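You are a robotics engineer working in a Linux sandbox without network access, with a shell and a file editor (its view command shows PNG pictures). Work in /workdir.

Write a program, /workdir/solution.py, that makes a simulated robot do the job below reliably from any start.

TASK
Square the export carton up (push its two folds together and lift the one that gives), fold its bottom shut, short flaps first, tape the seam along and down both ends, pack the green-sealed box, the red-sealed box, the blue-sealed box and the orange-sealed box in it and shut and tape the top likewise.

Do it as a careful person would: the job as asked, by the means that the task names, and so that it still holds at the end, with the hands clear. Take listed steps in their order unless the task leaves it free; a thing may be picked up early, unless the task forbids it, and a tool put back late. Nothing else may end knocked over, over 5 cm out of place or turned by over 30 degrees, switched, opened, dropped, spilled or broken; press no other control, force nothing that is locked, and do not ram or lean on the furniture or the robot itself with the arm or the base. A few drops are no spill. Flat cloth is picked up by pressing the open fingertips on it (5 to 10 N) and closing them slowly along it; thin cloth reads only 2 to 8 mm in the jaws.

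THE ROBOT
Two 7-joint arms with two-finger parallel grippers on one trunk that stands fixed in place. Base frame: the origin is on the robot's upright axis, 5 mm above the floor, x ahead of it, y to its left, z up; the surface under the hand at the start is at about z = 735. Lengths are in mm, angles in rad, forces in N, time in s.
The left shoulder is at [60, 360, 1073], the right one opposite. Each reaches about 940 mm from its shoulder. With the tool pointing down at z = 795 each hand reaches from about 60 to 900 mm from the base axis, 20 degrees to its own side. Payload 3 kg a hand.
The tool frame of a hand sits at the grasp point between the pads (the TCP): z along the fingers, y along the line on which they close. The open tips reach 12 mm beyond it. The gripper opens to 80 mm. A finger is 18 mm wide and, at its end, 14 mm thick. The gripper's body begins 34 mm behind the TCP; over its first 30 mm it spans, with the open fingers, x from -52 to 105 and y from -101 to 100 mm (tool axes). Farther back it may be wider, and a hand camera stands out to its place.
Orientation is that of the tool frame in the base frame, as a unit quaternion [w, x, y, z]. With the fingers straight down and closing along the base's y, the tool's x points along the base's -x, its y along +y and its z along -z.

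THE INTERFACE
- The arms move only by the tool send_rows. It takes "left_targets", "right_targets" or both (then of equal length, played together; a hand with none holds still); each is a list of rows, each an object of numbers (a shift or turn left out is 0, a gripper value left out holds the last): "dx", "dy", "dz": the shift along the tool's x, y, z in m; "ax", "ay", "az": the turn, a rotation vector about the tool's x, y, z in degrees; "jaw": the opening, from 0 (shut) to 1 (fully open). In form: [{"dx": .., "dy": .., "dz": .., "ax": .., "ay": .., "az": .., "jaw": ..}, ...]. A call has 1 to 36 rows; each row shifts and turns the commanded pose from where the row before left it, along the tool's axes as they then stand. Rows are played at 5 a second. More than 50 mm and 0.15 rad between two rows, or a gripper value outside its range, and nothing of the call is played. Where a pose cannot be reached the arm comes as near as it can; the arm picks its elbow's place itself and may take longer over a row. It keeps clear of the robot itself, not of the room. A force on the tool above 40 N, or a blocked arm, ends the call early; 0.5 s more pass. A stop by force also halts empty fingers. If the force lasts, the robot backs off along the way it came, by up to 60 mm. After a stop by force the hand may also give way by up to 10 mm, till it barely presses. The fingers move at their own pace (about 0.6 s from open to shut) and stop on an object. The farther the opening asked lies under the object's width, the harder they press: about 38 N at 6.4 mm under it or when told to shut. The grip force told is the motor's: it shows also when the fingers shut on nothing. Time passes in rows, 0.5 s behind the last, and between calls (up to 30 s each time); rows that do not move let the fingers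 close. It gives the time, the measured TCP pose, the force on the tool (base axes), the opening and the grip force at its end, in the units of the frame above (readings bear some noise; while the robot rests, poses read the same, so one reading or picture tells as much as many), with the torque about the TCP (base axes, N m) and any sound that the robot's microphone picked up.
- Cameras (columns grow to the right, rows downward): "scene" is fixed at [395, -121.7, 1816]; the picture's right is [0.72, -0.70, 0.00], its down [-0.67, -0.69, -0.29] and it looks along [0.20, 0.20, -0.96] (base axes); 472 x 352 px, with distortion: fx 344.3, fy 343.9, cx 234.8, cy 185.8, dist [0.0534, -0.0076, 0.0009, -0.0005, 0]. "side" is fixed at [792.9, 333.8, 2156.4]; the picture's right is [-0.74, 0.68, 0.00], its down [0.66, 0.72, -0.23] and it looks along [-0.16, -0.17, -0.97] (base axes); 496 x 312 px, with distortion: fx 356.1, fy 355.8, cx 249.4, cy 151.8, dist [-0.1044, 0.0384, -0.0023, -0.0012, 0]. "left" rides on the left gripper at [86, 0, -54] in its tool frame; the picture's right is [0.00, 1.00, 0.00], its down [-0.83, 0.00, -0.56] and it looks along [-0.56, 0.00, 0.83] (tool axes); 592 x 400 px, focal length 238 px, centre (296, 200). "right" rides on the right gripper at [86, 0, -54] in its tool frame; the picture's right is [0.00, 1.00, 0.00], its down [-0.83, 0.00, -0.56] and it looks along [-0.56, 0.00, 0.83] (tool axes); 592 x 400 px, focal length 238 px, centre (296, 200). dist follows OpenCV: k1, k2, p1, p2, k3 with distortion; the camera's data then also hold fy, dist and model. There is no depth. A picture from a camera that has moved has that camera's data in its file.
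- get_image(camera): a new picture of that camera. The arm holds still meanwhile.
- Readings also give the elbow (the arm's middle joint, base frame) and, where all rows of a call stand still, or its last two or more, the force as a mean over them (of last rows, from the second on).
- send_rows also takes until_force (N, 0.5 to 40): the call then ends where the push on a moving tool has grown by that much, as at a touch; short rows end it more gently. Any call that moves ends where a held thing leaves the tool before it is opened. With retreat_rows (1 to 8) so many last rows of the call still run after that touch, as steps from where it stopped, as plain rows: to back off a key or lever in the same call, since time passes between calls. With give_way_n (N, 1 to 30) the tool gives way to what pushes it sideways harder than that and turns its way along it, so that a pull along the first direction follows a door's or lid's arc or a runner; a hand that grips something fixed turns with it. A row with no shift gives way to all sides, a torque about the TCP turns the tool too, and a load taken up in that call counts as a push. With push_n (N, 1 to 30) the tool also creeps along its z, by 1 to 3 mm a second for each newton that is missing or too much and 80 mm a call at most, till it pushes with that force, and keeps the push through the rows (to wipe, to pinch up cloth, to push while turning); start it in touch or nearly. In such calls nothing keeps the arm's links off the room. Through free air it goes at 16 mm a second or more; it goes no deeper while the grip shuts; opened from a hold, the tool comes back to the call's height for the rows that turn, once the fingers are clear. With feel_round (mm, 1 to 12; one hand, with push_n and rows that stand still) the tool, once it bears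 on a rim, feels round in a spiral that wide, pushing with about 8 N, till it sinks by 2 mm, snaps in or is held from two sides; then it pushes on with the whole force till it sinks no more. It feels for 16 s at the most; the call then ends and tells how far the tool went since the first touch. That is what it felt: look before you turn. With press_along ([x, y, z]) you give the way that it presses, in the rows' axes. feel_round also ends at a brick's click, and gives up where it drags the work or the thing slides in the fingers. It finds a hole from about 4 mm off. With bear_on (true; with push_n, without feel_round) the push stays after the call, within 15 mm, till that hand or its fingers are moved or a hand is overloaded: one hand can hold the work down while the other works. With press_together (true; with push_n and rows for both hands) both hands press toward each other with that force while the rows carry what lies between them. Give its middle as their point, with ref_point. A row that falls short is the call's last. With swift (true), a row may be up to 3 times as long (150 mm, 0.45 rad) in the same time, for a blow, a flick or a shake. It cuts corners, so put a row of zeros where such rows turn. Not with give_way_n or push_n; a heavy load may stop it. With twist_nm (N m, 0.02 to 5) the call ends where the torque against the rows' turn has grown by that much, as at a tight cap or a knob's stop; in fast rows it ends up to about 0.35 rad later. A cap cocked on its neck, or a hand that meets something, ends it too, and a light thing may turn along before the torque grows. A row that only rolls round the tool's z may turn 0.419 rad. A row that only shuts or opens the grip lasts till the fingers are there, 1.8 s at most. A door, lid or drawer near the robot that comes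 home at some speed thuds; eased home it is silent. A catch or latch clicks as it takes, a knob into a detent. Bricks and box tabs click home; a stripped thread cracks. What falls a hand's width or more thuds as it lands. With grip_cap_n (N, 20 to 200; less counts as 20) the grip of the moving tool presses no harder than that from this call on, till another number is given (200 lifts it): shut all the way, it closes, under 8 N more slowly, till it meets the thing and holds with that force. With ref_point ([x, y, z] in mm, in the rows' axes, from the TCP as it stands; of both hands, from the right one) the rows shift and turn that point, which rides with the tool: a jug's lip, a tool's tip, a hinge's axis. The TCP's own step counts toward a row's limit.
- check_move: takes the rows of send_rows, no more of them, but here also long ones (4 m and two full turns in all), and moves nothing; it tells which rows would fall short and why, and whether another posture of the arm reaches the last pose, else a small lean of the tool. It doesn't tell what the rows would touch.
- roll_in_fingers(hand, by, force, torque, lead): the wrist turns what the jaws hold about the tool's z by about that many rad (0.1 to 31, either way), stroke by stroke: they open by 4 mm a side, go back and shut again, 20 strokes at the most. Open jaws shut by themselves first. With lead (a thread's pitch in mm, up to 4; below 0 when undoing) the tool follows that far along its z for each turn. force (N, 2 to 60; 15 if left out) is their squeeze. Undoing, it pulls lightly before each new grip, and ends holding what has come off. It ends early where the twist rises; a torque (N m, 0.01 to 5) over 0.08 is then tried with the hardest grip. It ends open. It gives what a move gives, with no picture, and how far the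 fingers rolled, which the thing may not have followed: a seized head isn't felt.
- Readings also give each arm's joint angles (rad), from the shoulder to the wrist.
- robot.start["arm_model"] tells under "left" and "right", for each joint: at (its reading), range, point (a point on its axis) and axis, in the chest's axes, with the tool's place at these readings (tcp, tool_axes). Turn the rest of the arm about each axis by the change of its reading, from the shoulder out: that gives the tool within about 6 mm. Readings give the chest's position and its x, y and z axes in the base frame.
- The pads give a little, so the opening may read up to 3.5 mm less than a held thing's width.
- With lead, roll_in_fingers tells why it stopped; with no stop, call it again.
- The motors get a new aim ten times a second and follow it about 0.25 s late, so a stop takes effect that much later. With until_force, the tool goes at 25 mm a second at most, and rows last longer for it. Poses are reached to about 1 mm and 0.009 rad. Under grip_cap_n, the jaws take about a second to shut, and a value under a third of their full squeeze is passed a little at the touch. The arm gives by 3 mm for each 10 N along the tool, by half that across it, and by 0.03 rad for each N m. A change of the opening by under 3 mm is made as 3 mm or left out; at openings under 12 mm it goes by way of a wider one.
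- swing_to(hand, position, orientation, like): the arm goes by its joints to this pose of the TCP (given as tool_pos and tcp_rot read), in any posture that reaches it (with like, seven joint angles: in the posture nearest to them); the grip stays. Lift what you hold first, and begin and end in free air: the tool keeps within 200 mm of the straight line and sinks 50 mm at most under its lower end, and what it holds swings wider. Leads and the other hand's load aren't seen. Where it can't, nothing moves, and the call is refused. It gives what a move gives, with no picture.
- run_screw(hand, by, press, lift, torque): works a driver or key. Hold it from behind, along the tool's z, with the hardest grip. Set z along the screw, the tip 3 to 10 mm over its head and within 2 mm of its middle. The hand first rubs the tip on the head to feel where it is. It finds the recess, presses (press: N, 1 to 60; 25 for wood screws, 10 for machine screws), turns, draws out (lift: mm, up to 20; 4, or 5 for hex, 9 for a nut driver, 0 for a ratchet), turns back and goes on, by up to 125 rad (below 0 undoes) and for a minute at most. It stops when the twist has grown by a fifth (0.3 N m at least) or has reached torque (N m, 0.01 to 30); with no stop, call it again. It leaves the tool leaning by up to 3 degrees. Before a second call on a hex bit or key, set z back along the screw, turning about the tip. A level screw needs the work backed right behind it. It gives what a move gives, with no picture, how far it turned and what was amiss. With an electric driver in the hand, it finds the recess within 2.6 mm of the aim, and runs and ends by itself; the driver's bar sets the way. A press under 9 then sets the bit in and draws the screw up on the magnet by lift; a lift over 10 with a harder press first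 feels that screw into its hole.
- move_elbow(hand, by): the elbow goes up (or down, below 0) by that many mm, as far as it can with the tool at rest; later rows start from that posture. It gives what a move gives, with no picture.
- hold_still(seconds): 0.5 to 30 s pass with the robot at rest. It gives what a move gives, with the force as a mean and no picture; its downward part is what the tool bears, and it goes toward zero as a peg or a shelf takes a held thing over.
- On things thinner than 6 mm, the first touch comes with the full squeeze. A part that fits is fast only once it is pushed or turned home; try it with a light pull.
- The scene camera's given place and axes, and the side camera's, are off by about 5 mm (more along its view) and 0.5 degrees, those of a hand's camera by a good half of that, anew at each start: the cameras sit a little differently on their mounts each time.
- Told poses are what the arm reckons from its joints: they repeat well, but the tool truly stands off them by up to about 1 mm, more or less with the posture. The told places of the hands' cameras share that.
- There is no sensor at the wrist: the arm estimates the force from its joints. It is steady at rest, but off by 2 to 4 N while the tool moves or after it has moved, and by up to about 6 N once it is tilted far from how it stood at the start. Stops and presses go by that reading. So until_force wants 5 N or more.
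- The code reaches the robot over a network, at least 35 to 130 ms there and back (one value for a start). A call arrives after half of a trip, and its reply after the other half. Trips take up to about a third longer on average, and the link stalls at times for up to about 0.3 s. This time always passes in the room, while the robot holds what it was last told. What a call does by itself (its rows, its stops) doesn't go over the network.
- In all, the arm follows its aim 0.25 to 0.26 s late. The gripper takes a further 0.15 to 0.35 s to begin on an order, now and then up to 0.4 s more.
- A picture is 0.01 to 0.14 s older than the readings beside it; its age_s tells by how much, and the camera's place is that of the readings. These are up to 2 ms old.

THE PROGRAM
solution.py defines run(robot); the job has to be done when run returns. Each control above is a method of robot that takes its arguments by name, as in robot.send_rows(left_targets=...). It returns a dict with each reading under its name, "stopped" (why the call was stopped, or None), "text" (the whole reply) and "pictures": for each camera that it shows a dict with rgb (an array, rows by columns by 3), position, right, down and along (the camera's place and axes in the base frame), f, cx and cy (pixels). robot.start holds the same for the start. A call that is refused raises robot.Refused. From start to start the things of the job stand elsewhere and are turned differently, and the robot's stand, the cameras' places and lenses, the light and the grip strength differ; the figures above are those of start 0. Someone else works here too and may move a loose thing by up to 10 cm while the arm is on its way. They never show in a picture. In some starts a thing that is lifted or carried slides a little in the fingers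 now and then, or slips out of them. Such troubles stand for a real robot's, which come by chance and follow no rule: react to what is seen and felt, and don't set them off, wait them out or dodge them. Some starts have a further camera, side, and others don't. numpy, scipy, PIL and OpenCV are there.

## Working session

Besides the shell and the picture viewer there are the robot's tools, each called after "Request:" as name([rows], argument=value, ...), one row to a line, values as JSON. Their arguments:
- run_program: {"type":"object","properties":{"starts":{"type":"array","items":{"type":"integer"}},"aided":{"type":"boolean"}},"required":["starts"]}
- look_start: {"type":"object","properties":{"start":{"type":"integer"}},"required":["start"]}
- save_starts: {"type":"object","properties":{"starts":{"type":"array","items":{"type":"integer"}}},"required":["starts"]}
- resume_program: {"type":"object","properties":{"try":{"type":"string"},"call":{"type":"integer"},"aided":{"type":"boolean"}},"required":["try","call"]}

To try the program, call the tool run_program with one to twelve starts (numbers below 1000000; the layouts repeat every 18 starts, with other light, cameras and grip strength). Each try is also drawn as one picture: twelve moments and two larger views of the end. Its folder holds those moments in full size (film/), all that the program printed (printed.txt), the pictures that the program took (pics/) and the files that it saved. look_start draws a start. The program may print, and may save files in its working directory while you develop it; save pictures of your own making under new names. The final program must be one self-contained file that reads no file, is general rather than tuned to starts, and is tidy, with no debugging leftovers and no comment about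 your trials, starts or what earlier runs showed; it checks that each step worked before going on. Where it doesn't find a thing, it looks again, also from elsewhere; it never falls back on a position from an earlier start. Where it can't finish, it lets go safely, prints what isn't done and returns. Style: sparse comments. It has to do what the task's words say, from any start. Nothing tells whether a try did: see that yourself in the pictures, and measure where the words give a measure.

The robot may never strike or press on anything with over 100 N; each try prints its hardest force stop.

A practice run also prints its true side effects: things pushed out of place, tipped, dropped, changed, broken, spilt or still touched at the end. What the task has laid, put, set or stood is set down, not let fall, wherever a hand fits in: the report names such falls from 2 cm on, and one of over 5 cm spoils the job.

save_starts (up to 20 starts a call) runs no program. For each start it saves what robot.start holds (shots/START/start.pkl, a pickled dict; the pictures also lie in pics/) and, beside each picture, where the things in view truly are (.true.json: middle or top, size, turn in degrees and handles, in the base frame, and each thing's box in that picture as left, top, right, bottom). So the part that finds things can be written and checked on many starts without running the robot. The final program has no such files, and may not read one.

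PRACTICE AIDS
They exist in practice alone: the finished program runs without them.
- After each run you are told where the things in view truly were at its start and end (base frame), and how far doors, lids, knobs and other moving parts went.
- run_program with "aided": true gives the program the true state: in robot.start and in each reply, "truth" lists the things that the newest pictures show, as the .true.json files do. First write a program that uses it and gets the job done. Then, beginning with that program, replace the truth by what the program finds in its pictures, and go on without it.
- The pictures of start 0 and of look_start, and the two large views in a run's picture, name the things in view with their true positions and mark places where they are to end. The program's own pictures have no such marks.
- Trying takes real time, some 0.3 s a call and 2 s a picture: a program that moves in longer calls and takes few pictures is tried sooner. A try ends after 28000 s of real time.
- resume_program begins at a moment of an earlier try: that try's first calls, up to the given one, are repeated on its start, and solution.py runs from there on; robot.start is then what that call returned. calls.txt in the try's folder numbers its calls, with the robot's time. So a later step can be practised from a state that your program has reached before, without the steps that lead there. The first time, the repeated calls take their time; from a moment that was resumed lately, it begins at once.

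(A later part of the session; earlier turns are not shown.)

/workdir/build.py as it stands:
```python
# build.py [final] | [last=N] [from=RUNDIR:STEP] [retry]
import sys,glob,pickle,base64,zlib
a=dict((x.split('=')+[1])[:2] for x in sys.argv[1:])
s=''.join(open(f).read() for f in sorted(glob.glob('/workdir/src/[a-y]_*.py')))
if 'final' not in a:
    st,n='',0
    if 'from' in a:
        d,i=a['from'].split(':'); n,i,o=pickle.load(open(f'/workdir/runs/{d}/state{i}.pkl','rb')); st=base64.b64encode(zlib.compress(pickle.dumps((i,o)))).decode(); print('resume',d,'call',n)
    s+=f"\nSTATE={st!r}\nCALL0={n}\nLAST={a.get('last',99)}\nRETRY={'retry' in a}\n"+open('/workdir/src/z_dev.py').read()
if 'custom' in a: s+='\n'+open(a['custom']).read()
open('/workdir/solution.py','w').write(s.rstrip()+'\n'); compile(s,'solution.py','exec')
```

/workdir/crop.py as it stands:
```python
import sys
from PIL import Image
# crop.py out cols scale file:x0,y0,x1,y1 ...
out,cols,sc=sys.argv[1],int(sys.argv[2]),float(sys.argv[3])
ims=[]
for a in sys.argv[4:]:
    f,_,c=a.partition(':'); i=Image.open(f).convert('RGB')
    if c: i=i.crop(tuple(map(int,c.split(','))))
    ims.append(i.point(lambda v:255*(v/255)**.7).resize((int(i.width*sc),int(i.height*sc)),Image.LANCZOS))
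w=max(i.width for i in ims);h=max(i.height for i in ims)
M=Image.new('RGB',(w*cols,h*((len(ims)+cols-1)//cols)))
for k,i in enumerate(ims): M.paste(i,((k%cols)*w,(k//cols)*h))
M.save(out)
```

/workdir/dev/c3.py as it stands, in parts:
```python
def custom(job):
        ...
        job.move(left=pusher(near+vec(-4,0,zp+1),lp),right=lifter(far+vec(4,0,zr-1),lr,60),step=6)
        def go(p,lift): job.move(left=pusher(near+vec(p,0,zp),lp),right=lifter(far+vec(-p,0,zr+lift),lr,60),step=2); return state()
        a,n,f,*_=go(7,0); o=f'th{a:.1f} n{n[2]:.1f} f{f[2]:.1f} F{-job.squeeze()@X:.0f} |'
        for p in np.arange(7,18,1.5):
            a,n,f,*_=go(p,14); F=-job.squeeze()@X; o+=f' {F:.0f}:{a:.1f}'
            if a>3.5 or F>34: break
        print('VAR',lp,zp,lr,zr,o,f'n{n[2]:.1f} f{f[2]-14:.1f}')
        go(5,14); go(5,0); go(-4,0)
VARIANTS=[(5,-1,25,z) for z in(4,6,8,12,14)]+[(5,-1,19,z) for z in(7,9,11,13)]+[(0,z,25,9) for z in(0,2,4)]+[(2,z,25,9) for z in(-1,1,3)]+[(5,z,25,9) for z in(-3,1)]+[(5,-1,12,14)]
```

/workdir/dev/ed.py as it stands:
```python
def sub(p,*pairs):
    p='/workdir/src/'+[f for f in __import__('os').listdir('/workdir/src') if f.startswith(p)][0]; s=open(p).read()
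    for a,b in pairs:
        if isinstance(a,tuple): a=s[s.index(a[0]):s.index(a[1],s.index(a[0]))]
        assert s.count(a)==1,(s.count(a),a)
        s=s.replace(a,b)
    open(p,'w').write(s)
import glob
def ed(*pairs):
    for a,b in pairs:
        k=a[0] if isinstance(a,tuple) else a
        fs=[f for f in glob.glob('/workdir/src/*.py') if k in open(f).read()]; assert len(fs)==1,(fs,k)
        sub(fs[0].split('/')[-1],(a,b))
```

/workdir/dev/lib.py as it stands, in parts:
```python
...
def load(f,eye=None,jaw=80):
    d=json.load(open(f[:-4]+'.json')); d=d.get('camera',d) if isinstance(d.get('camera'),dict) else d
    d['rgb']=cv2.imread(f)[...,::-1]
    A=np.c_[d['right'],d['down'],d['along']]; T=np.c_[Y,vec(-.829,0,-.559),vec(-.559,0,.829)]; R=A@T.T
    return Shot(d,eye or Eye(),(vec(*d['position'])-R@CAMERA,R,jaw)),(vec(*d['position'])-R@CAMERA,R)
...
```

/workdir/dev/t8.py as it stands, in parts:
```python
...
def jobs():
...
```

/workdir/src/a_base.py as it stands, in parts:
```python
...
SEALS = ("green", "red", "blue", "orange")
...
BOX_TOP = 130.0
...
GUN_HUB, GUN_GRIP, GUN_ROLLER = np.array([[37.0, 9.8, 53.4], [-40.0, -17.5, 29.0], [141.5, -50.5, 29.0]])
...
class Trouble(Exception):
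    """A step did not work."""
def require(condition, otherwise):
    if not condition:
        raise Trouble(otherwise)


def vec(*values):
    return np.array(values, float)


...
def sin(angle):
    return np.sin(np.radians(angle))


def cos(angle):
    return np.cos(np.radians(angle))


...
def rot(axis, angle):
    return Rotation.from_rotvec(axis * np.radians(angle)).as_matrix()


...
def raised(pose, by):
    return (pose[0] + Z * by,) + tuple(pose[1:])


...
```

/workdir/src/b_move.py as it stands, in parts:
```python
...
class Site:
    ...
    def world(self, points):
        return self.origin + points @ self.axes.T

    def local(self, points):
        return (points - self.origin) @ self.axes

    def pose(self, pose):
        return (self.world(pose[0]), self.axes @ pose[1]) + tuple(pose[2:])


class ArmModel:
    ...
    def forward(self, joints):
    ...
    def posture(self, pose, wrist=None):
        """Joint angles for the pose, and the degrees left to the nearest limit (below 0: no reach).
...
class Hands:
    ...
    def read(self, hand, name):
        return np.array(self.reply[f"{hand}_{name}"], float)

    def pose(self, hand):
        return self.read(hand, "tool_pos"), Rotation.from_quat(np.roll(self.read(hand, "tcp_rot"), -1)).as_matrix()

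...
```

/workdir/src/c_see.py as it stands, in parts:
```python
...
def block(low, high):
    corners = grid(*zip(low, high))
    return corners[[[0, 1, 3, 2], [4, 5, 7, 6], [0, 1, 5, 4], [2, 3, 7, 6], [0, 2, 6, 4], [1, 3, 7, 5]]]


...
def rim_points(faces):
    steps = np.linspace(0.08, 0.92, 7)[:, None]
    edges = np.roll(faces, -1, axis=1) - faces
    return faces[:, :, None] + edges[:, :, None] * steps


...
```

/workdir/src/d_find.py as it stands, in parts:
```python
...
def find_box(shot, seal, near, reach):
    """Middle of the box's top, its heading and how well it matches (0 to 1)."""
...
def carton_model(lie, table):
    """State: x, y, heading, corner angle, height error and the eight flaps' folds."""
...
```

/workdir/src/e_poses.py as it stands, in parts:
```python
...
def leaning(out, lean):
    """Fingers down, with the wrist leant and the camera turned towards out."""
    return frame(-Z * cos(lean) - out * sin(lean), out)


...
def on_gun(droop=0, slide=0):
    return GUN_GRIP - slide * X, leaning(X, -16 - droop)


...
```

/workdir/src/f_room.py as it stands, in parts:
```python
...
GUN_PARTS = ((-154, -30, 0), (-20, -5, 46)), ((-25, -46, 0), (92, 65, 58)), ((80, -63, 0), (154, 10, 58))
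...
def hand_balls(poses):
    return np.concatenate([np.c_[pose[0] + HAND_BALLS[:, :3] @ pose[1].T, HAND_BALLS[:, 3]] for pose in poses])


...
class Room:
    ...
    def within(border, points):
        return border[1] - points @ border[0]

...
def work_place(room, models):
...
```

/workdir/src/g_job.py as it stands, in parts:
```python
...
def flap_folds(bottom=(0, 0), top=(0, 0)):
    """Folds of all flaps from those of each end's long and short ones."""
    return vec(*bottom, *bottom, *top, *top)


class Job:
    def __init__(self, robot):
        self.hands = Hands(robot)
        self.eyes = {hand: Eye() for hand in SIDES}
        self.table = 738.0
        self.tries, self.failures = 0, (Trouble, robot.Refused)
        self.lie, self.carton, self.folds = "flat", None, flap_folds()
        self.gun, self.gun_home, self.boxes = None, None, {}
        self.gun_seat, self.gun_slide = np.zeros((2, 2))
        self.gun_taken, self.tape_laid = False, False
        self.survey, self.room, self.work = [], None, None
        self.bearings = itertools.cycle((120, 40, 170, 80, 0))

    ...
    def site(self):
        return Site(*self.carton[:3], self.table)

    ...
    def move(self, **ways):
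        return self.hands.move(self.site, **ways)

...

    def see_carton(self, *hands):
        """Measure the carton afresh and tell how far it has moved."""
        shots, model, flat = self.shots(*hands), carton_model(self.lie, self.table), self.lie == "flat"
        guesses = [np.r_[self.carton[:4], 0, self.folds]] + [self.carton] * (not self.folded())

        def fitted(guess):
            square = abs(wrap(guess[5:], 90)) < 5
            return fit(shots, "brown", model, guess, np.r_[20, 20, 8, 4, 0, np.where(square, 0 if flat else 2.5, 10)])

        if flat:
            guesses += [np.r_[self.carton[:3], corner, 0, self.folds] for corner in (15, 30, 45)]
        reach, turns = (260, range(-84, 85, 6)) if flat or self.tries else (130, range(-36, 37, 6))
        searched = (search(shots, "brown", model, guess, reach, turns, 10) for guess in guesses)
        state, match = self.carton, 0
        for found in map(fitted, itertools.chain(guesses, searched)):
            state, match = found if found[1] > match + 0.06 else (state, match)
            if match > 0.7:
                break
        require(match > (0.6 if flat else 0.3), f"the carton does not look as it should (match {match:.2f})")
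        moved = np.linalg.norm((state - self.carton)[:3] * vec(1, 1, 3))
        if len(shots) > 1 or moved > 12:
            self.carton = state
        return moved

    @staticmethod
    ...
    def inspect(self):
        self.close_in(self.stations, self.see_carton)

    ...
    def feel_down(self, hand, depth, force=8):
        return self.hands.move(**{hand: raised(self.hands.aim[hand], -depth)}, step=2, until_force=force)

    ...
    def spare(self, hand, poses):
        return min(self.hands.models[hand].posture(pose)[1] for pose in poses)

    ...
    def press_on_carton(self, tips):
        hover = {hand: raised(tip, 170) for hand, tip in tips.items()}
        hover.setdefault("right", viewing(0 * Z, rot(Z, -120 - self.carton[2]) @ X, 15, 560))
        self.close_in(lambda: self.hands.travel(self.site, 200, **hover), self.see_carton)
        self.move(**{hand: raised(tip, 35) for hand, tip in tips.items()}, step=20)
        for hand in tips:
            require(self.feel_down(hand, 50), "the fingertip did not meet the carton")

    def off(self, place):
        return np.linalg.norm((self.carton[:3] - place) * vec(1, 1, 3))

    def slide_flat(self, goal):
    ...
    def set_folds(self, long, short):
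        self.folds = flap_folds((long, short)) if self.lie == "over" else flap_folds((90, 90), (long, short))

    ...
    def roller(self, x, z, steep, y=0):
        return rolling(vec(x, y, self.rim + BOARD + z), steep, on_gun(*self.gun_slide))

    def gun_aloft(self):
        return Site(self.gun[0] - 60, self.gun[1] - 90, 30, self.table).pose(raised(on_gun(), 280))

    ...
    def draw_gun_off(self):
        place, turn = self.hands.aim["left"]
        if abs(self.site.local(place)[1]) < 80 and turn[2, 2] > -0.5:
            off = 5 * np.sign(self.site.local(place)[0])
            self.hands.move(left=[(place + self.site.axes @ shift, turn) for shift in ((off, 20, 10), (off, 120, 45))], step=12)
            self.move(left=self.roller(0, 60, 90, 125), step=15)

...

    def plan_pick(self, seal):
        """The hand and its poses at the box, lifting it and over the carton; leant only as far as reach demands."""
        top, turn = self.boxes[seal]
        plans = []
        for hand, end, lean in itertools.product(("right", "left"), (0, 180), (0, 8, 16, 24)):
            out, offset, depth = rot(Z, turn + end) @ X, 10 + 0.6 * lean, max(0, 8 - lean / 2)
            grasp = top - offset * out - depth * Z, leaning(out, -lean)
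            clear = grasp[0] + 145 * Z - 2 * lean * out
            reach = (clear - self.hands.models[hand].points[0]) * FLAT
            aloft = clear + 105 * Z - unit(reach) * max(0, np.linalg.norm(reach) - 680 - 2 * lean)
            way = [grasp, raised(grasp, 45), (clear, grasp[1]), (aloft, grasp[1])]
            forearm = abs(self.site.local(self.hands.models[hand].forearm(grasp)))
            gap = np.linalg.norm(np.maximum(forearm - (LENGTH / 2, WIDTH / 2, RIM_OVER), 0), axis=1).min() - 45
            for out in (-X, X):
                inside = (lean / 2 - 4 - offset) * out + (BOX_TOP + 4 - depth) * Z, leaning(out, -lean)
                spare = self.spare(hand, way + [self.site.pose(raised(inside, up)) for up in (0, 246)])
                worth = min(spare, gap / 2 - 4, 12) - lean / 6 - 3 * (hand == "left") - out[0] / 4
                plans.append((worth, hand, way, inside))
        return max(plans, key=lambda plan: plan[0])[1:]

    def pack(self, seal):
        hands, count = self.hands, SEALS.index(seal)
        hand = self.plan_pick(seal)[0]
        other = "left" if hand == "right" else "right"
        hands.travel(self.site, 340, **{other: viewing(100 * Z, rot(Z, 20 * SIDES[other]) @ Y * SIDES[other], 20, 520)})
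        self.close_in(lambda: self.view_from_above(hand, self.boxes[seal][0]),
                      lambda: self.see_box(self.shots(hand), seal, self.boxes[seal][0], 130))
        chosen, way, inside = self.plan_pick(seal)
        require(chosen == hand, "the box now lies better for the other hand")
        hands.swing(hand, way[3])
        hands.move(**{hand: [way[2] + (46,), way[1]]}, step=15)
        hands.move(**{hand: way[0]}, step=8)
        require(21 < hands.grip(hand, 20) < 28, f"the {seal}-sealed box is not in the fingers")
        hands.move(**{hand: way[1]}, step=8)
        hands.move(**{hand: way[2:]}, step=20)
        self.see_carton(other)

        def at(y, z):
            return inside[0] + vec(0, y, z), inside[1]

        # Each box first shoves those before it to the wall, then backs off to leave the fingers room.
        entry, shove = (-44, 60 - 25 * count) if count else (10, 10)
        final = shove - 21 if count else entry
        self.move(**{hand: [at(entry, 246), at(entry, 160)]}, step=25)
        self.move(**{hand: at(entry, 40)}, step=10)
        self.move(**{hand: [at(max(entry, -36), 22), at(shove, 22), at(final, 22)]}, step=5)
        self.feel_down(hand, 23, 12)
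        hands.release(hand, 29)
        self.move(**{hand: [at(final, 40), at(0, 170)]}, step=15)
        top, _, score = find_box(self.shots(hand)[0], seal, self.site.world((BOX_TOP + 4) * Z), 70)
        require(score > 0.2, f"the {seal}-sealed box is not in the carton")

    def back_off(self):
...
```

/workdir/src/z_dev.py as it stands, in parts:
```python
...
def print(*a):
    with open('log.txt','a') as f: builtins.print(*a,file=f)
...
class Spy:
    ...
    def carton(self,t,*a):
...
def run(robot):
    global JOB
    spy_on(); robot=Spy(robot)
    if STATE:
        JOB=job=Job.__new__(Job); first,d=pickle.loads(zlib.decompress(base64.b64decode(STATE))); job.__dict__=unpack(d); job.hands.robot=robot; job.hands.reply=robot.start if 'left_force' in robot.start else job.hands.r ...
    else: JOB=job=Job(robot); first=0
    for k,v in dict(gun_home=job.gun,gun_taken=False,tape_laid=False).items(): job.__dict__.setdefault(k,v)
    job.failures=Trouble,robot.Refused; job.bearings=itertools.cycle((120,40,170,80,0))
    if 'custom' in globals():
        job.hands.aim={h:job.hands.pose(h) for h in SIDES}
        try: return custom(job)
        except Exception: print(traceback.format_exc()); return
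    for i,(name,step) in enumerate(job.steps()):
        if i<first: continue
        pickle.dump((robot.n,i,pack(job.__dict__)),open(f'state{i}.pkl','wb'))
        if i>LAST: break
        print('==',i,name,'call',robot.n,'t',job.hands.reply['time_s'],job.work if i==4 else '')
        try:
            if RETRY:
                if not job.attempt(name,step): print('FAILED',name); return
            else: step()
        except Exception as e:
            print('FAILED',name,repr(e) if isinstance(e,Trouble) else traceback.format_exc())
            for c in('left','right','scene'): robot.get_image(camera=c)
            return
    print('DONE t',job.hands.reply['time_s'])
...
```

View /workdir/v/a.png

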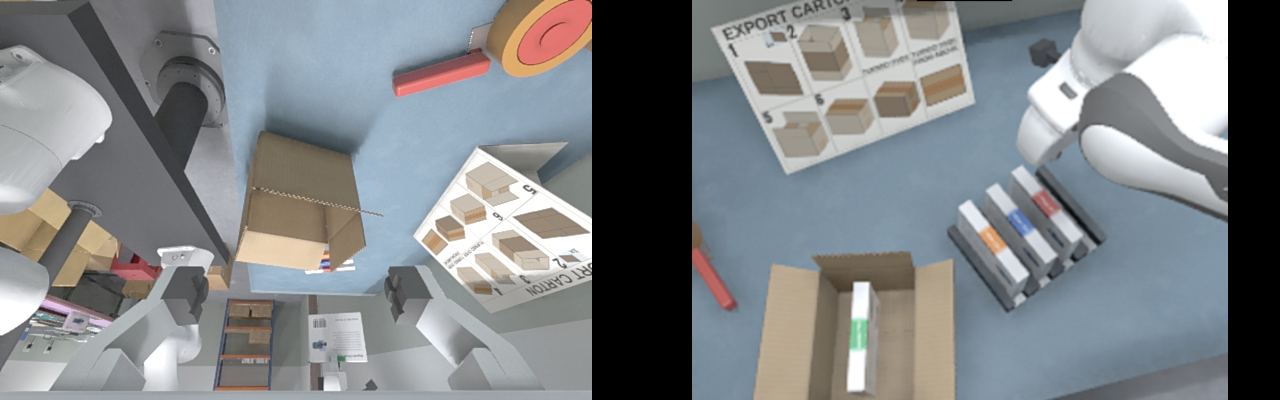

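```bash
cd /workdir; cat > /tmp/zz.py <<'E'
import glob,re,numpy as np
np.set_printoptions(precision=1,suppress=True,linewidth=200)
for d in sorted(glob.glob('runs/*')):
    if int(d[5:8])<90: continue
    try: t=open(d+'/log.txt').read()
    except: continue
    i=t.find('== 12 '); j=t.find('== 16 ')
    if i<0: continue
    r=re.findall(r'see_carton p\d+ m([\d.]+) \[([^]]*)\] \[[^]]*\] err \[([^]]*)\]',t[i:j if j>0 else None])
    if len(r)<4: continue
    e=np.array([[float(x) for x in a[2].split()] for a in r]); s=np.array([[float(x) for x in a[1].split()][:3] for a in r])
    c,sn=np.cos(np.radians(s[:,2])),np.sin(np.radians(s[:,2])); true=s-np.c_[c*e[:,0]-sn*e[:,1],sn*e[:,0]+c*e[:,1],e[:,2]]
    print(d[5:],'m',min(a[0] for a in r),'e0',e[0],'dmax',abs(e-e[0]).max(0),'moved',true[-1]-true[0])
E
python3 /tmp/zz.py
```

```text
090_start11 m 0.83 e0 [ 1.1 -1.3 -1.5] dmax [0.7 0.4 0.2] moved [ 0.  -0.1  0. ]
090_start14 m 0.75 e0 [ 0.8 -1.  -0.8] dmax [0.5 0.4 0.5] moved [ 0.1  0.2 -0.1]
090_start15 m 0.70 e0 [ 1.2 -2.1 -0.6] dmax [0.3 0.3 0.2] moved [ 0.2  0.3 -0. ]
090_start16 m 0.72 e0 [ 1.8 -2.9 -1.3] dmax [0.8 0.6 0.4] moved [0.2 0.5 0. ]
090_start17 m 0.70 e0 [ 1.7 -1.4 -2.4] dmax [0.4 0.4 1.3] moved [0.3 0.1 0.2]
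090_start8 m 0.72 e0 [ 3.2 -2.6 -1.4] dmax [0.5 0.2 0.5] moved [-0.  -0.1 -0.1]
091_start36 m 0.71 e0 [ 0.4 -2.4 -0.6] dmax [0.8 0.5 0.5] moved [ 0.   0.4 -0.2]
091_start37 m 0.72 e0 [ 1.3 -1.  -0.3] dmax [0.6 0.4 0.5] moved [0.3 0.3 0.1]
091_start38 m 0.71 e0 [ 1.2 -4.1 -2.2] dmax [1.  0.2 1.1] moved [-0.1  0.6  0. ]
091_start43 m 0.67 e0 [ 2.1 -2.5 -0.5] dmax [1.4 0.8 0.4] moved [0.1 0.4 0.1]
091_start49 m 0.65 e0 [ 1.7 -2.  -1.7] dmax [0.9 0.2 0.9] moved [ 0.2 -0.1 -0.2]
099_start37 m 0.75 e0 [ 1.2 -0.8 -0.2] dmax [0.5 0.2 0.2] moved [0.2 0.3 0. ]
102_start37 m 0.71 e0 [-0.2 -0.9 -0.2] dmax [1.3 0.3 0.3] moved [0.2 0.7 0. ]
106_start11 m 0.72 e0 [ 1.8 -1.5 -2.6] dmax [0.7 0.5 1.8] moved [ 0.  -0.4 -0.3]
106_start40 m 0.64 e0 [-1.  -3.5 -0.6] dmax [1.8 0.9 1. ] moved [ 0.2 -0.   0.1]
106_start61 m 0.66 e0 [ 1.7  1.1 -2. ] dmax [0.5 0.3 0.8] moved [-0.   0.1  0. ]
106_start65 m 0.71 e0 [-0.  -0.6 -0.8] dmax [0.5 0.3 0.2] moved [-0.   0.1  0. ]
106_start67 m 0.83 e0 [ 2.1 -2.  -0.9] dmax [1.  0.4 0.3] moved [ 0.4  0.4 -0.2]
106_start70 m 0.80 e0 [ 1.3 -2.8 -1.6] dmax [0.8 0.6 1. ] moved [0.4 0.8 0.1]
112_start10 m 0.87 e0 [ 1.3 -3.3 -1.1] dmax [0.1 0.5 0.1] moved [-0.2  0.4 -0.8]
112_start113 m 0.74 e0 [ 2.2 -2.4  0.1] dmax [0.3 0.6 1.3] moved [5.  5.9 0. ]
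112_start117 m 0.82 e0 [ 1.8 -3.1 -0.5] dmax [0.7 0.7 0.7] moved [ 1.   0.9 -0.5]
112_start28 m 0.77 e0 [ 3.8 -3.1 -1.5] dmax [0.4 0.3 0.5] moved [ 2.3  8.2 -0.3]
112_start30 m 0.66 e0 [ 2.3 -1.7 -1.2] dmax [0.2 0.6 0.4] moved [ 2.4  0.9 -1. ]
112_start56 m 0.70 e0 [ 0.1 -5.  -2.3] dmax [0.2 0.5 0.1] moved [ 3.3  6.9 -0.1]
114_start103 m 0.78 e0 [ 3.8 -5.1 -1.4] dmax [1.  0.2 0.5] moved [ 1.6 24.1  2. ]
114_start108 m 0.68 e0 [ 0.8 -3.2 -0.7] dmax [0.4 0.3 0.2] moved [ 0.3 -0.1  0. ]
114_start115 m 0.76 e0 [-0.  -0.9 -1. ] dmax [0.7 0.4 0.4] moved [-0.1  0.3 -0.2]
```

```bash
cd /workdir; ls runs/114_start103/pics | grep png | sed -n '76,86p' | tr '\n' ' '; python3 crop.py v/a.png 2 1 runs/114_start103/pics/512_left.png runs/114_start103/film/11_1017s.png
```

```text
419_left.png 420_right.png 428_right.png 441_right.png 449_left.png 456_right.png 462_right.png 470_left.png 477_right.png 483_right.png 491_left.png 
```

View /workdir/v/a.png

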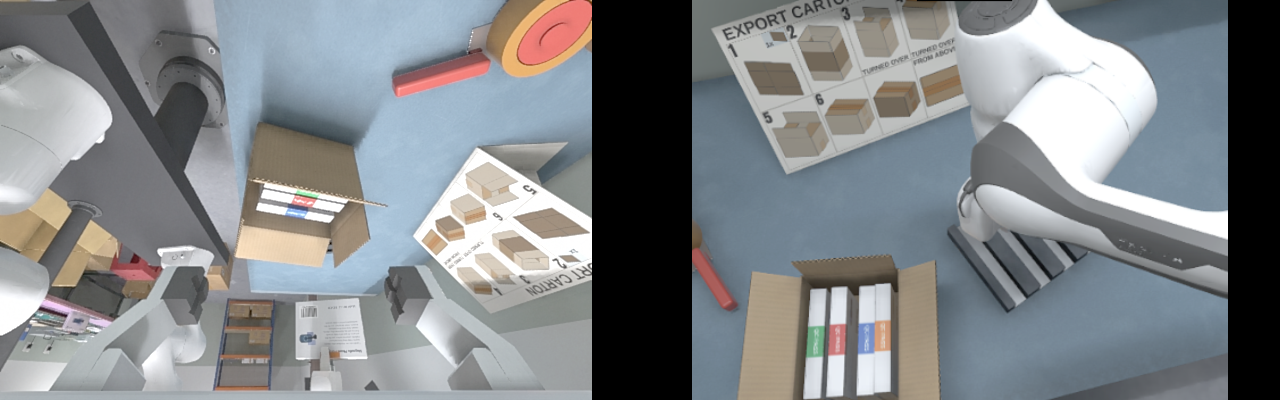

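```bash
cd /workdir; grep -E "^(43[89]|44[0-3]|459|46[0-4]) " runs/114_start103/q.txt | sed -E 's/\[[^]]*\]\[[^]]*\]\[[^]]*\] //'; python3 - <<'E'
import pickle
for i in (12,15):
    d=pickle.load(open(f'/workdir/runs/114_start103/state{i}.pkl','rb'))[2]; print(d['carton'].round(1),d['table'])
t=pickle.load(open('/workdir/runs/114_start103/see85.pkl','rb'))[-1]
for k,v in t.items():
    if 'top flap' in k or 'sealed' in k: print(k,{a:b for a,b in v.items() if a in('centre','now','pivot','yaw','tilt')})
E
```

```text
439 send_rows pack 937.3 [42 22 8 95 -3 64 71][195 -221 1336][492 142 1033]
440 send_rows pack 940.4 [43 30 7 100 -5 50 73][221 -197 1306][492 143 914]
441 send_rows pack 944.8 [45 37 7 92 -6 52 74][235 -174 1277][503 174 896]
442 send_rows feel_down 947.8 [45 39 7 92 -6 50 74][239 -169 1268][503 173 874]
443 send_rows pack 950.5 [45 39 7 91 -6 52 74][239 -168 1267][503 174 877]
459 send_rows pack 985.1 [54 25 -5 90 2 65 68][187 -195 1325][494 162 1033]
460 send_rows pack 987.5 [54 28 -4 94 2 58 68][196 -184 1312][497 163 973]
461 send_rows pack 989.3 [54 28 -4 94 2 56 67][196 -185 1313][498 164 972]
462 send_rows feel_down 990.5 [54 28 -4 94 2 56 67][196 -186 1313][498 163 974]
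463 send_rows back_off 992.7 [54 28 -4 94 2 56 67][196 -186 1314][498 163 974]
464 send_rows back_off 995.1 [53 23 -4 85 1 71 68][183 -204 1332][498 163 1086]
[492.8 189.  -19.9  88.3   0.   90.   90.   90.   90.  -50.1   1.3 -49.9
   1. ] 747.4
[492.8 189.  -19.9  88.3   0.   90.   90.   90.   90.  -50.1   1.3 -49.9
   1. ] 747.4
green-sealed box {'centre': [516.0, 262.0, 820.0], 'yaw': 162.0, 'tilt': 0}
red-sealed box {'centre': [507.0, 231.0, 820.0], 'yaw': 162.0, 'tilt': 0}
blue-sealed box {'centre': [492.0, 188.0, 820.0], 'yaw': 162.0, 'tilt': 0}
orange-sealed box {'centre': [573.0, -57.0, 1065.0], 'yaw': 15.0, 'tilt': 0}
front top flap {'centre': [464.0, 111.0, 926.0], 'pivot': [473.0, 140.0, 902.0], 'now': -51.7}
back top flap {'centre': [526.0, 315.0, 926.0], 'pivot': [517.0, 287.0, 902.0], 'now': -51.4}
left top flap {'centre': [596.0, 180.0, 936.0], 'pivot': [597.0, 180.0, 898.0], 'now': 1.3}
right top flap {'centre': [393.0, 246.0, 936.0], 'pivot': [393.0, 246.0, 898.0], 'now': -0.0}
```

```bash
cd /workdir; cat > dev/t11.py <<'E'
exec(open('/workdir/dev/t8.py').read().split("if __name__")[0])
flap=np.array([vec(x,s*(75+r*sin(50)),152+r*cos(50)) for x in np.linspace(-101,101,21) for s in(1,-1) for r in(0,25,50,75)]+[vec(s*107,y,223) for s in(1,-1) for y in range(-72,73,12)])
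for s,j in jobs():
    w=work_place(j.room,j.hands.models); j.carton=np.r_[w,90,0,j.folds]; o=[]
    for seal in SEALS:
        hand,way,inside=j.plan_pick(seal); b=hand_balls([raised(way[0],u) for u in(0,15,30,45)])
        g=(np.linalg.norm(b[:,None,:3]-j.site.world(flap),axis=2)-b[:,3:]).min()
        top,turn=j.boxes[seal]; alt=[]
        for end in(0,180):
            for off in(10,35):
                out=rot(Z,turn+end)@X; b=hand_balls([(top-off*out+(u-8)*Z,leaning(out,0)) for u in(0,15,30,45)]); alt.append((np.linalg.norm(b[:,None,:3]-j.site.world(flap),axis=2)-b[:,3:]).min())
        o.append((round(g),seal,hand,[round(a) for a in alt]))
    if min(o)[0]<30: print(s%18,s,w,min(o))
E
python3 dev/t11.py; cat dev/shove.py; grep -l "bring_to_work" runs/*/log.txt | tr '\n' ' '
```

```text
10 10 [495. 160. -12.] (-3, 'green', 'right', [-3, 14, -16, -11])
11 11 [495. 180. -16.] (-6, 'green', 'right', [-6, 12, -20, -15])
11 65 [495. 180. -16.] (-6, 'green', 'right', [-6, 12, -21, -16])
13 13 [495. 200. -20.] (0, 'orange', 'right', [0, 13, 3, 19])
13 49 [495. 200. -24.] (0, 'orange', 'right', [0, 7, 9, 28])
13 67 [495. 200. -24.] (-1, 'orange', 'right', [-1, 5, 9, 28])
13 103 [495. 200. -24.] (0, 'orange', 'right', [0, 6, 9, 29])
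def custom(job):
    rng=np.random.default_rng(SEED); steps=job.steps(); home=job.work.copy(); job.gun_home=job.gun
    for i in range(FIRST,len(steps)):
        name,step=steps[i]
        pickle.dump((job.hands.robot.n,i,pack(job.__dict__)),open(f'state{i}.pkl','wb'))
        if i in WHEN:
            for _ in range(0):
                a=rng.uniform(0,360); p=home+np.r_[rng.uniform(60,100)*vec(cos(a),sin(a)),rng.uniform(-12,12)]
                if job.room.clearance(slab_balls(110,80,10),p[None])[0]>30 and job.room.within(job.room.front,p*FLAT)>115: break
            p=home+vec(-79,36,-2)
            print('== SHOVE',I(p-home),'call',job.hands.robot.n); job.work=p; job.tries=0
            try: job.bring_to_work()
            except job.failures as e: print('== SHOVE FAILED',e); job.back_off()
            job.work=home; job.carton[:3]=home if i not in(12,13,14,15,16) else before
        print('==',i,name,'call',job.hands.robot.n)
        if not job.attempt(name,step): print('FAILED'); return
        before=job.carton[:3].copy()
    print('DONE')
SEED,FIRST,WHEN=2,18,(18,)
runs/085_start4/log.txt runs/089_start10/log.txt runs/089_start12/log.txt runs/090_start11/log.txt runs/091_start36/log.txt runs/091_start37/log.txt runs/091_start49/log.txt runs/095_start40/log.txt runs/096_start40/log.txt runs/097_start43/log.txt runs/099_start37/log.txt runs/102_start37/log.txt runs/103_start37/log.txt runs/106_start11/log.txt runs/106_start40/log.txt runs/106_start65/log.txt runs/106_start70/log.txt runs/112_start28/log.txt runs/114_start108/log.txt runs/114_start115/log.txt 
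```

```bash
cd /workdir; grep -E "^  (22[89]|23[0-7]) " runs/114_start114/log.txt | cut -c1-220; grep -E "^(23[1-6]) " runs/114_start114/q.txt | cut -c1-100; grep -m1 -A1 "== 4" runs/114_start114/log.txt | head -1; grep -m3 see_gun runs/114_start114/log.txt | tail -1; echo; for f in $(grep -lE "left hand\): the held thing left|swing.*held thing left" runs/*/log.txt); do d=$(dirname $f); for n in $(grep -E "(left hand\): the held thing left|swing l.*held thing left)" $f | awk '$1+0>0{print $1}'); do echo -n "${d#runs/} "; grep -B2 -E "^$n " $d/q.txt 2>/dev/null | sed -E 's/\[[^]]*\]\[[^]]*\](\[[^]]*\]).*/\1/; s/send_rows//' | tr '\n' '|'; echo; done; done | cut -c1-200
```

```text
  228 tape_wall l F[1 -3 -4] w22.0 T-0.95 c[0 -1 1] yaw1  in[1 0 -1] gun[123 15 -33] st42 
  229 stick l F[1 -3 -4] w22.0 T-0.92 c[0 -1 1] yaw1  in[0 -1 0] gun[124 16 -54] st43  heard: rip
  230 tape_wall l F[1 -3 -4] w22.0 T-0.92 c[0 -1 1] yaw1  in[0 -1 0] gun[124 16 -54] st43 
  231 lay_tape l F[5 -3 -2] w22.3 T-0.82 c[0 -1 1] yaw1  in[0 -1 0] gun[129 0 -49] st65  heard: snap
  232 draw_gun_off l F[-2 -3 -5] w22.3 T-0.11 c[0 -1 1] yaw1  in[1 -1 -1] gun[127 118 -6] st64 
  233 draw_gun_off l F[-3 -1 -6] w22.0 T-0.11 c[0 -1 1] yaw1  in[1 0 -1] gun[2 124 61] st91 
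  234 put_gun_back swing l F[-2 -2 -2] w0.0 c[1 0 1] yaw1   heard: thud stopped (left hand): the held thing left the tool
  235 back_off l F[-2 -3 -1] w20.0  heard: thud, thud
  236 back_off r F[1 0 -2] w80.0 
  237 stations r F[1 2 -2] w80.0 
231 send_rows lay_tape 490.6 [5 34 13 85 71 81 -90][299 322 1292][682 2 1099] [29 1 4 137 78 32 -114
232 send_rows draw_gun_off 493.3 [-4 32 10 81 68 93 -87][296 363 1299][703 119 1142] [29 1 4 137 78 
233 send_rows draw_gun_off 496.9 [-9 -13 8 129 74 93 -118][69 349 1399][497 158 1212] [29 1 4 137 78
234 swing_to put_gun_back 498.2 [-9 -8 9 125 65 89 -120][98 353 1397][519 174 1169] [29 1 4 137 78 3
235 send_rows back_off 499.9 [-9 -8 9 125 65 89 -120][97 353 1397][517 173 1170] [29 1 4 137 78 33 -
236 send_rows back_off 502.1 [-9 -8 9 125 65 89 -120][97 353 1397][518 173 1170] [27 -10 4 136 62 39
== 4 square the carton up call 42 t 58.8 [510.  40. -12.]
* see_gun p38 m0.81 [817.8 390.6  -1. ] err [-1.2 -0.4 -0. ] z29.3 tilt0

056_start0 
061_start0 
063_start0 
069_start3 552  lay_tape 1224.8 [421 40 1096]|553  lay_tape 1226.6 [437 38 1096]|554  lay_tape 1230.8 [479 32 1095]|
089_start10 238  lay_tape 502.3 [666 123 1096]|239  draw_gun_off 505.1 [686 240 1139]|240  draw_gun_off 507.6 [588 258 1172]|
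089_start9 456  lay_tape 958.3 [503 154 1140]|457 swing_to put_gun_back 961.1 [604 401 1052]|459 swing_to hover_over_gun 963.2 [642 497 896]|
090_start11 272  take_gun 547.3 [536 606 769]|273  take_gun 549.0 [536 605 770]|275  take_gun 551.0 [536 605 828]|
090_start11 600  draw_gun_off 1207.2 [497 310 1138]|601 swing_to put_gun_back 1209.6 [482 510 1049]|603 swing_to hover_over_gun 1211.4 [532 586 925]|
091_start36 189  take_gun 409.9 [627 473 776]|190  take_gun 411.6 [626 473 775]|192  take_gun 413.9 [627 473 834]|
091_start40 233  draw_gun_off 492.0 [657 66 1141]|234  draw_gun_off 495.6 [470 158 1214]|235 swing_to put_gun_back 498.2 [571 284 1049]|
095_start40 218  recover_gun 523.7 [480 176 1079]|219 swing_to put_gun_back 528.4 [573 281 1048]|221 swing_to hover_over_gun 530.0 [590 281 1002]|
099_start37 1045  grip_gun 1782.9 [578 626 759]|1047  grip_gun 1785.0 [578 626 858]|1049 swing_to lay_tape 1786.6 [565 591 944]|
106_start11 462  grip_gun 970.5 [537 606 769]|464  grip_gun 972.8 [537 606 869]|466 swing_to lay_tape 974.4 [523 570 959]|
106_start56 174  grip_gun 372.5 [531 507 759]|175  grip_gun 374.3 [531 508 759]|177  grip_gun 377.0 [531 508 859]|
106_start65 432  grip_gun 913.3 [533 605 768]|433  grip_gun 914.5 [532 604 769]|435  grip_gun 917.2 [532 604 867]|
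106_start65 563 swing_to put_gun_back 1144.8 [478 508 1048]|565 swing_to hover_over_gun 1146.8 [532 604 868]|566  put_gun_back 1148.3 [532 605 853]|
106_start65 587  grip_gun 1189.0 [563 566 768]|589  grip_gun 1192.0 [563 566 867]|590  recover_gun 1193.6 [564 567 951]|
112_start28 456  grip_gun 988.3 [744 519 878]|458 swing_to lay_tape 990.3 [693 419 1058]|459 swing_to lay_tape 991.5 [656 418 1058]|
114_start114 232  draw_gun_off 493.3 [703 119 1142]|233  draw_gun_off 496.9 [497 158 1212]|234 swing_to put_gun_back 498.2 [519 174 1169]|
```

```bash
cd /workdir; cat > dev/t12.py <<'E'
exec(open('/workdir/dev/t8.py').read().split("if __name")[0])
seen=set()
for s,j in jobs():
    w=work_place(j.room,j.hands.models); k=(s%18,tuple(w))
    if k in seen: continue
    seen.add(k); j.carton=np.r_[w,90,0,j.folds]; m=j.hands.models['left']; o=[]; j.gun_slide=np.zeros(2)
    for x in(0,100):
        r=[]
        for j.lie in('over','upright'):
            p=j.site.pose(j.roller(x,60,90,125)); q,sp=m.posture(p); q2=m.posture(j.gun_aloft())[0]; cl=[];cc=[]
            for t in np.linspace(0,1,12):
                P,R,pts,_=m.forward(q+(q2-q)*t); g=np.concatenate([block(*a).reshape(-1,3) for a in GUN_PARTS]); G=P+(g-GUN_GRIP)@on_gun()[1]@R.T
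                cc.append(np.linalg.norm(np.maximum(abs(j.site.local(G))-(108,78,j.rim+4),0),axis=1).min()); cl.append(j.room.within(j.room.wall,np.r_[G,pts[2:5]+0]).min())
            r.append((sp,min(cc),min(cl)))
        o.append(np.min(r,axis=0))
    print(s%18,s,w,*o,'front',round(j.room.within(j.room.front,j.site.world(vec(0,125,0)))))
E
python3 dev/t12.py
```

```text
0 0 [480.  80. -24.] [52. 53. 82.] [64. 53. 89.] front 231
1 1 [450.  40. -28.] [50. 53. 91.] [66. 53. 91.] front 253
2 2 [465. 120. -24.] [51. 53. 94.] [ 66.  53. 100.] front 298
3 3 [510.  40. -12.] [ 44.  53. 116.] [ 63.  53. 120.] front 180
3 21 [465.  60. -28.] [ 53.  53. 114.] [ 62.  53. 119.] front 270
4 4 [450.  40. -28.] [ 51.  53. 102.] [ 65.  53. 117.] front 222
5 5 [480.  80. -24.] [ 52.  53. 104.] [ 63.  53. 108.] front 266
5 113 [450.  40. -28.] [ 51.  53. 102.] [ 65.  53. 108.] front 195
6 6 [510.  40. -12.] [ 44.  53. 112.] [ 63.  53. 117.] front 181
7 7 [450.  40. -32.] [ 56.  49. 105.] [ 60.  50. 105.] front 251
8 8 [480.  80. -24.] [53. 53. 60.] [63. 53. 62.] front 241
9 9 [480.  80. -24.] [ 53.  53. 112.] [ 63.  53. 116.] front 239
9 117 [510.  40. -12.] [ 44.  53. 107.] [ 63.  53. 111.] front 199
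10 10 [495. 160. -12.] [45. 53. 58.] [63. 53. 61.] front 306
10 28 [525. 100. -12.] [48. 53. 63.] [67. 53. 67.] front 183
11 11 [495. 180. -16.] [51. 53. 70.] [66. 53. 72.] front 296
12 12 [450.  40. -28.] [ 51.  53. 107.] [ 65.  53. 112.] front 275
12 30 [480.  80. -24.] [ 52.  53. 116.] [ 64.  53. 118.] front 304
13 13 [495. 200. -20.] [57. 53. 94.] [ 60.  50. 109.] front 183
13 49 [495. 200. -24.] [ 57.  52. 101.] [ 54.  49. 117.] front 191
14 14 [450.  40. -28.] [ 50.  53. 123.] [ 66.  53. 128.] front 243
15 15 [510. 140. -12.] [48. 53. 69.] [66. 52. 82.] front 215
16 16 [450.  40. -28.] [ 51.  53. 111.] [ 65.  53. 119.] front 239
17 17 [465.  60. -28.] [53. 53. 54.] [63. 53. 64.] front 224
```

```bash
cd /workdir; python3 - <<'E'
exec(open('/workdir/dev/ed.py').read())
ed(('self.move(left=self.roller(0, 60, 90, 125), step=15)','self.move(left=self.roller(100, 50, 90, 130), step=15)'),
('''    def see_carton(self, *hands):
        """Measure the carton afresh and tell how far it has moved."""
        shots, model, flat = self.shots(*hands), carton_model(self.lie, self.table), self.lie == "flat"
''','''    def measure_carton(self, shots):
        model, flat = carton_model(self.lie, self.table), self.lie == "flat"
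'''),
('''        moved = np.linalg.norm((state - self.carton)[:3] * vec(1, 1, 3))
        if len(shots) > 1 or moved > 12:
            self.carton = state
        return moved
''','''        return state

    def see_carton(self, *hands):
        """Measure the carton afresh and tell how far it has moved."""
        state = self.measure_carton(self.shots(*hands))
        moved = self.off(state[:3])
        if not hands or moved > 12:
            self.carton = state
        return moved

    def track_carton(self, hand):
        """Follow the carton from one slanting view, less the error that this view showed at first."""
        seen = self.measure_carton(self.shots(hand))[:3]
        self.carton[:3] = seen - self.slant_error.setdefault(hand, (seen - self.carton[:3]) * (self.off(seen) < 13))

    def off(self, place):
        return np.linalg.norm((self.carton[:3] - place) * vec(1, 1, 3))
'''),
('''            require(self.feel_down(hand, 50), "the fingertip did not meet the carton")

    def off(self, place):
        return np.linalg.norm((self.carton[:3] - place) * vec(1, 1, 3))
''','''            require(self.feel_down(hand, 50), "the fingertip did not meet the carton")
'''),
('''        self.lie, self.carton, self.folds = "flat", None, flap_folds()
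''','''        self.lie, self.carton, self.folds, self.slant_error = "flat", None, flap_folds(), {}
'''),
(('''    def plan_pick(self, seal):''','''            grasp = top - offset'''),'''    def plan_pick(self, seal):
        """The hand and its poses at the box, lifting it and over the carton.

        It leans and grips off the middle only as far as its reach and the carton's flaps demand.
        """
        top, turn = self.boxes[seal]
        edges, plans = rim_points(carton_model(self.lie, self.table)(np.r_[self.carton[:5], self.folds])).reshape(-1, 1, 3), []
        for hand, end, (lean, offset) in itertools.product(("right", "left"), (0, 180),
                                                           ((0, 10), (0, 32), (8, 15), (16, 20), (24, 24))):
            out, depth = rot(Z, turn + end) @ X, max(0, 8 - lean / 2)
'''),
('''            for out in (-X, X):
                inside =''','''            balls = hand_balls([raised(grasp, up) for up in (0, 20, 40)])
            to_flaps = (np.linalg.norm(edges - balls[:, :3], axis=2) - balls[:, 3]).min()
            for out in (-X, X):
                inside ='''),
('''worth = min(spare, gap / 2 - 4, 12) - lean / 6 - 3 * (hand == "left") - out[0] / 4
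''','''worth = min(spare, gap / 2 - 4, 12) + min(to_flaps, 15) / 4
                worth -= lean / 6 + offset / 20 + 3 * (hand == "left") + out[0] / 4
'''),
('''        hands, count = self.hands, SEALS.index(seal)
''','''        hands, count = self.hands, SEALS.index(seal)
        if self.tries:
            self.inspect()
            if self.is_packed(seal):
                return
'''),
('''        self.see_carton(other)
''','''        self.track_carton(other)
'''),
(('''        entry, shove = (-44''','''        self.feel_down(hand, 23, 12)'''),'''        entries, shove = ((-52, -58), 60 - 25 * count) if count else ((10, 0), 10)
        low, final = (-44, shove - 21) if count else (10, 10)
        self.move(**{hand: at(entries[0], 246)}, step=25)
        require(any(not self.move(**{hand: at(entry, 140)}, step=20) and not self.feel_down(hand, 26, 10)
                    for entry in entries), "there is no gap for the box")
        self.move(**{hand: [at(low - 4, 70), at(low, 40)]}, step=10)
        self.move(**{hand: [at(max(low, -36), 22), at(shove, 22), at(final, 22)]}, step=5)
'''),
('''        top, _, score = find_box(self.shots(hand)[0], seal, self.site.world((BOX_TOP + 4) * Z), 70)
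        require(score > 0.2, f"the {seal}-sealed box is not in the carton")
''','''        require(self.is_packed(seal, hand), f"the {seal}-sealed box is not in the carton")

    def is_packed(self, seal, *hands):
        return any(find_box(shot, seal, self.site.world((BOX_TOP + 4) * Z), 70)[2] > 0.2 for shot in self.shots(*hands))
'''))
E
python3 dev/t11.py; cat > /tmp/p.py <<'E'
exec(open('/workdir/dev/t8.py').read().split("if __name")[0])
for s,j in jobs():
    w=work_place(j.room,j.hands.models); j.lie='upright'; j.set_folds(-50,0); j.carton=np.r_[w,90,0,j.folds]; o=[]; t=time.time()
    for seal in SEALS:
        hand,way,inside=j.plan_pick(seal); top,turn=j.boxes[seal]
        o.append(f"{hand[0]} l{np.degrees(np.arccos(-way[0][1][2,2])):.0f} o{np.linalg.norm((way[0][0]-top)[:2]):.0f} q{j.spare(hand,way):.0f}")
    if any('l0 o10' not in x for x in o): print(s%18,s,o,round(time.time()-t,1))
E
python3 /tmp/p.py
```

```text
10 10 [495. 160. -12.] (12, 'green', 'right', [-3, 14, -16, -11])
11 11 [495. 180. -16.] (10, 'green', 'right', [-6, 12, -20, -15])
11 65 [495. 180. -16.] (10, 'green', 'right', [-6, 12, -21, -16])
13 13 [495. 200. -20.] (17, 'orange', 'right', [0, 13, 3, 19])
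13 49 [495. 200. -24.] (9, 'orange', 'right', [0, 7, 9, 28])
13 67 [495. 200. -24.] (9, 'orange', 'right', [-1, 5, 9, 28])
13 103 [495. 200. -24.] (9, 'orange', 'right', [0, 6, 9, 29])
2 2 ['r l8 o15 q12', 'r l0 o10 q20', 'r l0 o10 q24', 'r l0 o10 q25'] 0.9
2 38 ['r l8 o15 q12', 'r l0 o10 q20', 'r l0 o10 q24', 'r l0 o10 q25'] 0.9
2 56 ['r l8 o15 q12', 'r l0 o10 q20', 'r l0 o10 q24', 'r l0 o10 q25'] 0.9
6 6 ['l l8 o15 q15', 'r l16 o20 q16', 'r l8 o15 q15', 'r l0 o32 q17'] 2.2
6 114 ['l l8 o15 q15', 'r l16 o20 q14', 'r l8 o15 q14', 'r l0 o32 q17'] 2.2
10 10 ['r l0 o32 q26', 'r l0 o10 q21', 'r l0 o10 q15', 'r l0 o10 q57'] 1.2
11 11 ['r l0 o32 q29', 'r l0 o10 q23', 'r l0 o10 q18', 'r l0 o10 q13'] 1.1
11 65 ['r l0 o32 q29', 'r l0 o10 q23', 'r l0 o10 q18', 'r l0 o10 q13'] 1.1
13 13 ['r l0 o10 q28', 'r l0 o10 q34', 'r l0 o10 q39', 'r l0 o32 q62'] 1.0
13 49 ['r l0 o10 q27', 'r l0 o10 q33', 'r l0 o10 q39', 'r l0 o32 q61'] 1.0
13 67 ['r l0 o10 q28', 'r l0 o10 q33', 'r l0 o10 q39', 'r l0 o32 q61'] 1.0
13 103 ['r l0 o10 q28', 'r l0 o10 q33', 'r l0 o10 q39', 'r l0 o32 q61'] 1.1
```

```bash
cd /workdir; python3 - <<'E'
exec(open('/workdir/dev/ed.py').read())
ed((('''        entries, shove = ((-52''','''        self.feel_down(hand, 23, 12)'''),'''        shove = min(60 - 25 * count, 35)
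        final = shove - 21
        self.move(**{hand: at(-52, 246)}, step=25)
        for entry in (-52, -58):
            self.move(**{hand: at(entry, 140)}, step=20)
            if not self.feel_down(hand, 26, 10):
                break
        else:
            raise Trouble("there is no gap for the box")
        self.move(**{hand: [at(-48, 70), at(-44, 40)]}, step=10)
        self.move(**{hand: [at(-36, 22), at(shove, 22), at(final, 22)]}, step=5)
'''),
("for k,v in dict(gun_home=job.gun,","for k,v in dict(slant_error={},gun_home=job.gun,"))
E
python3 build.py retry
```

```text
(no output)
```

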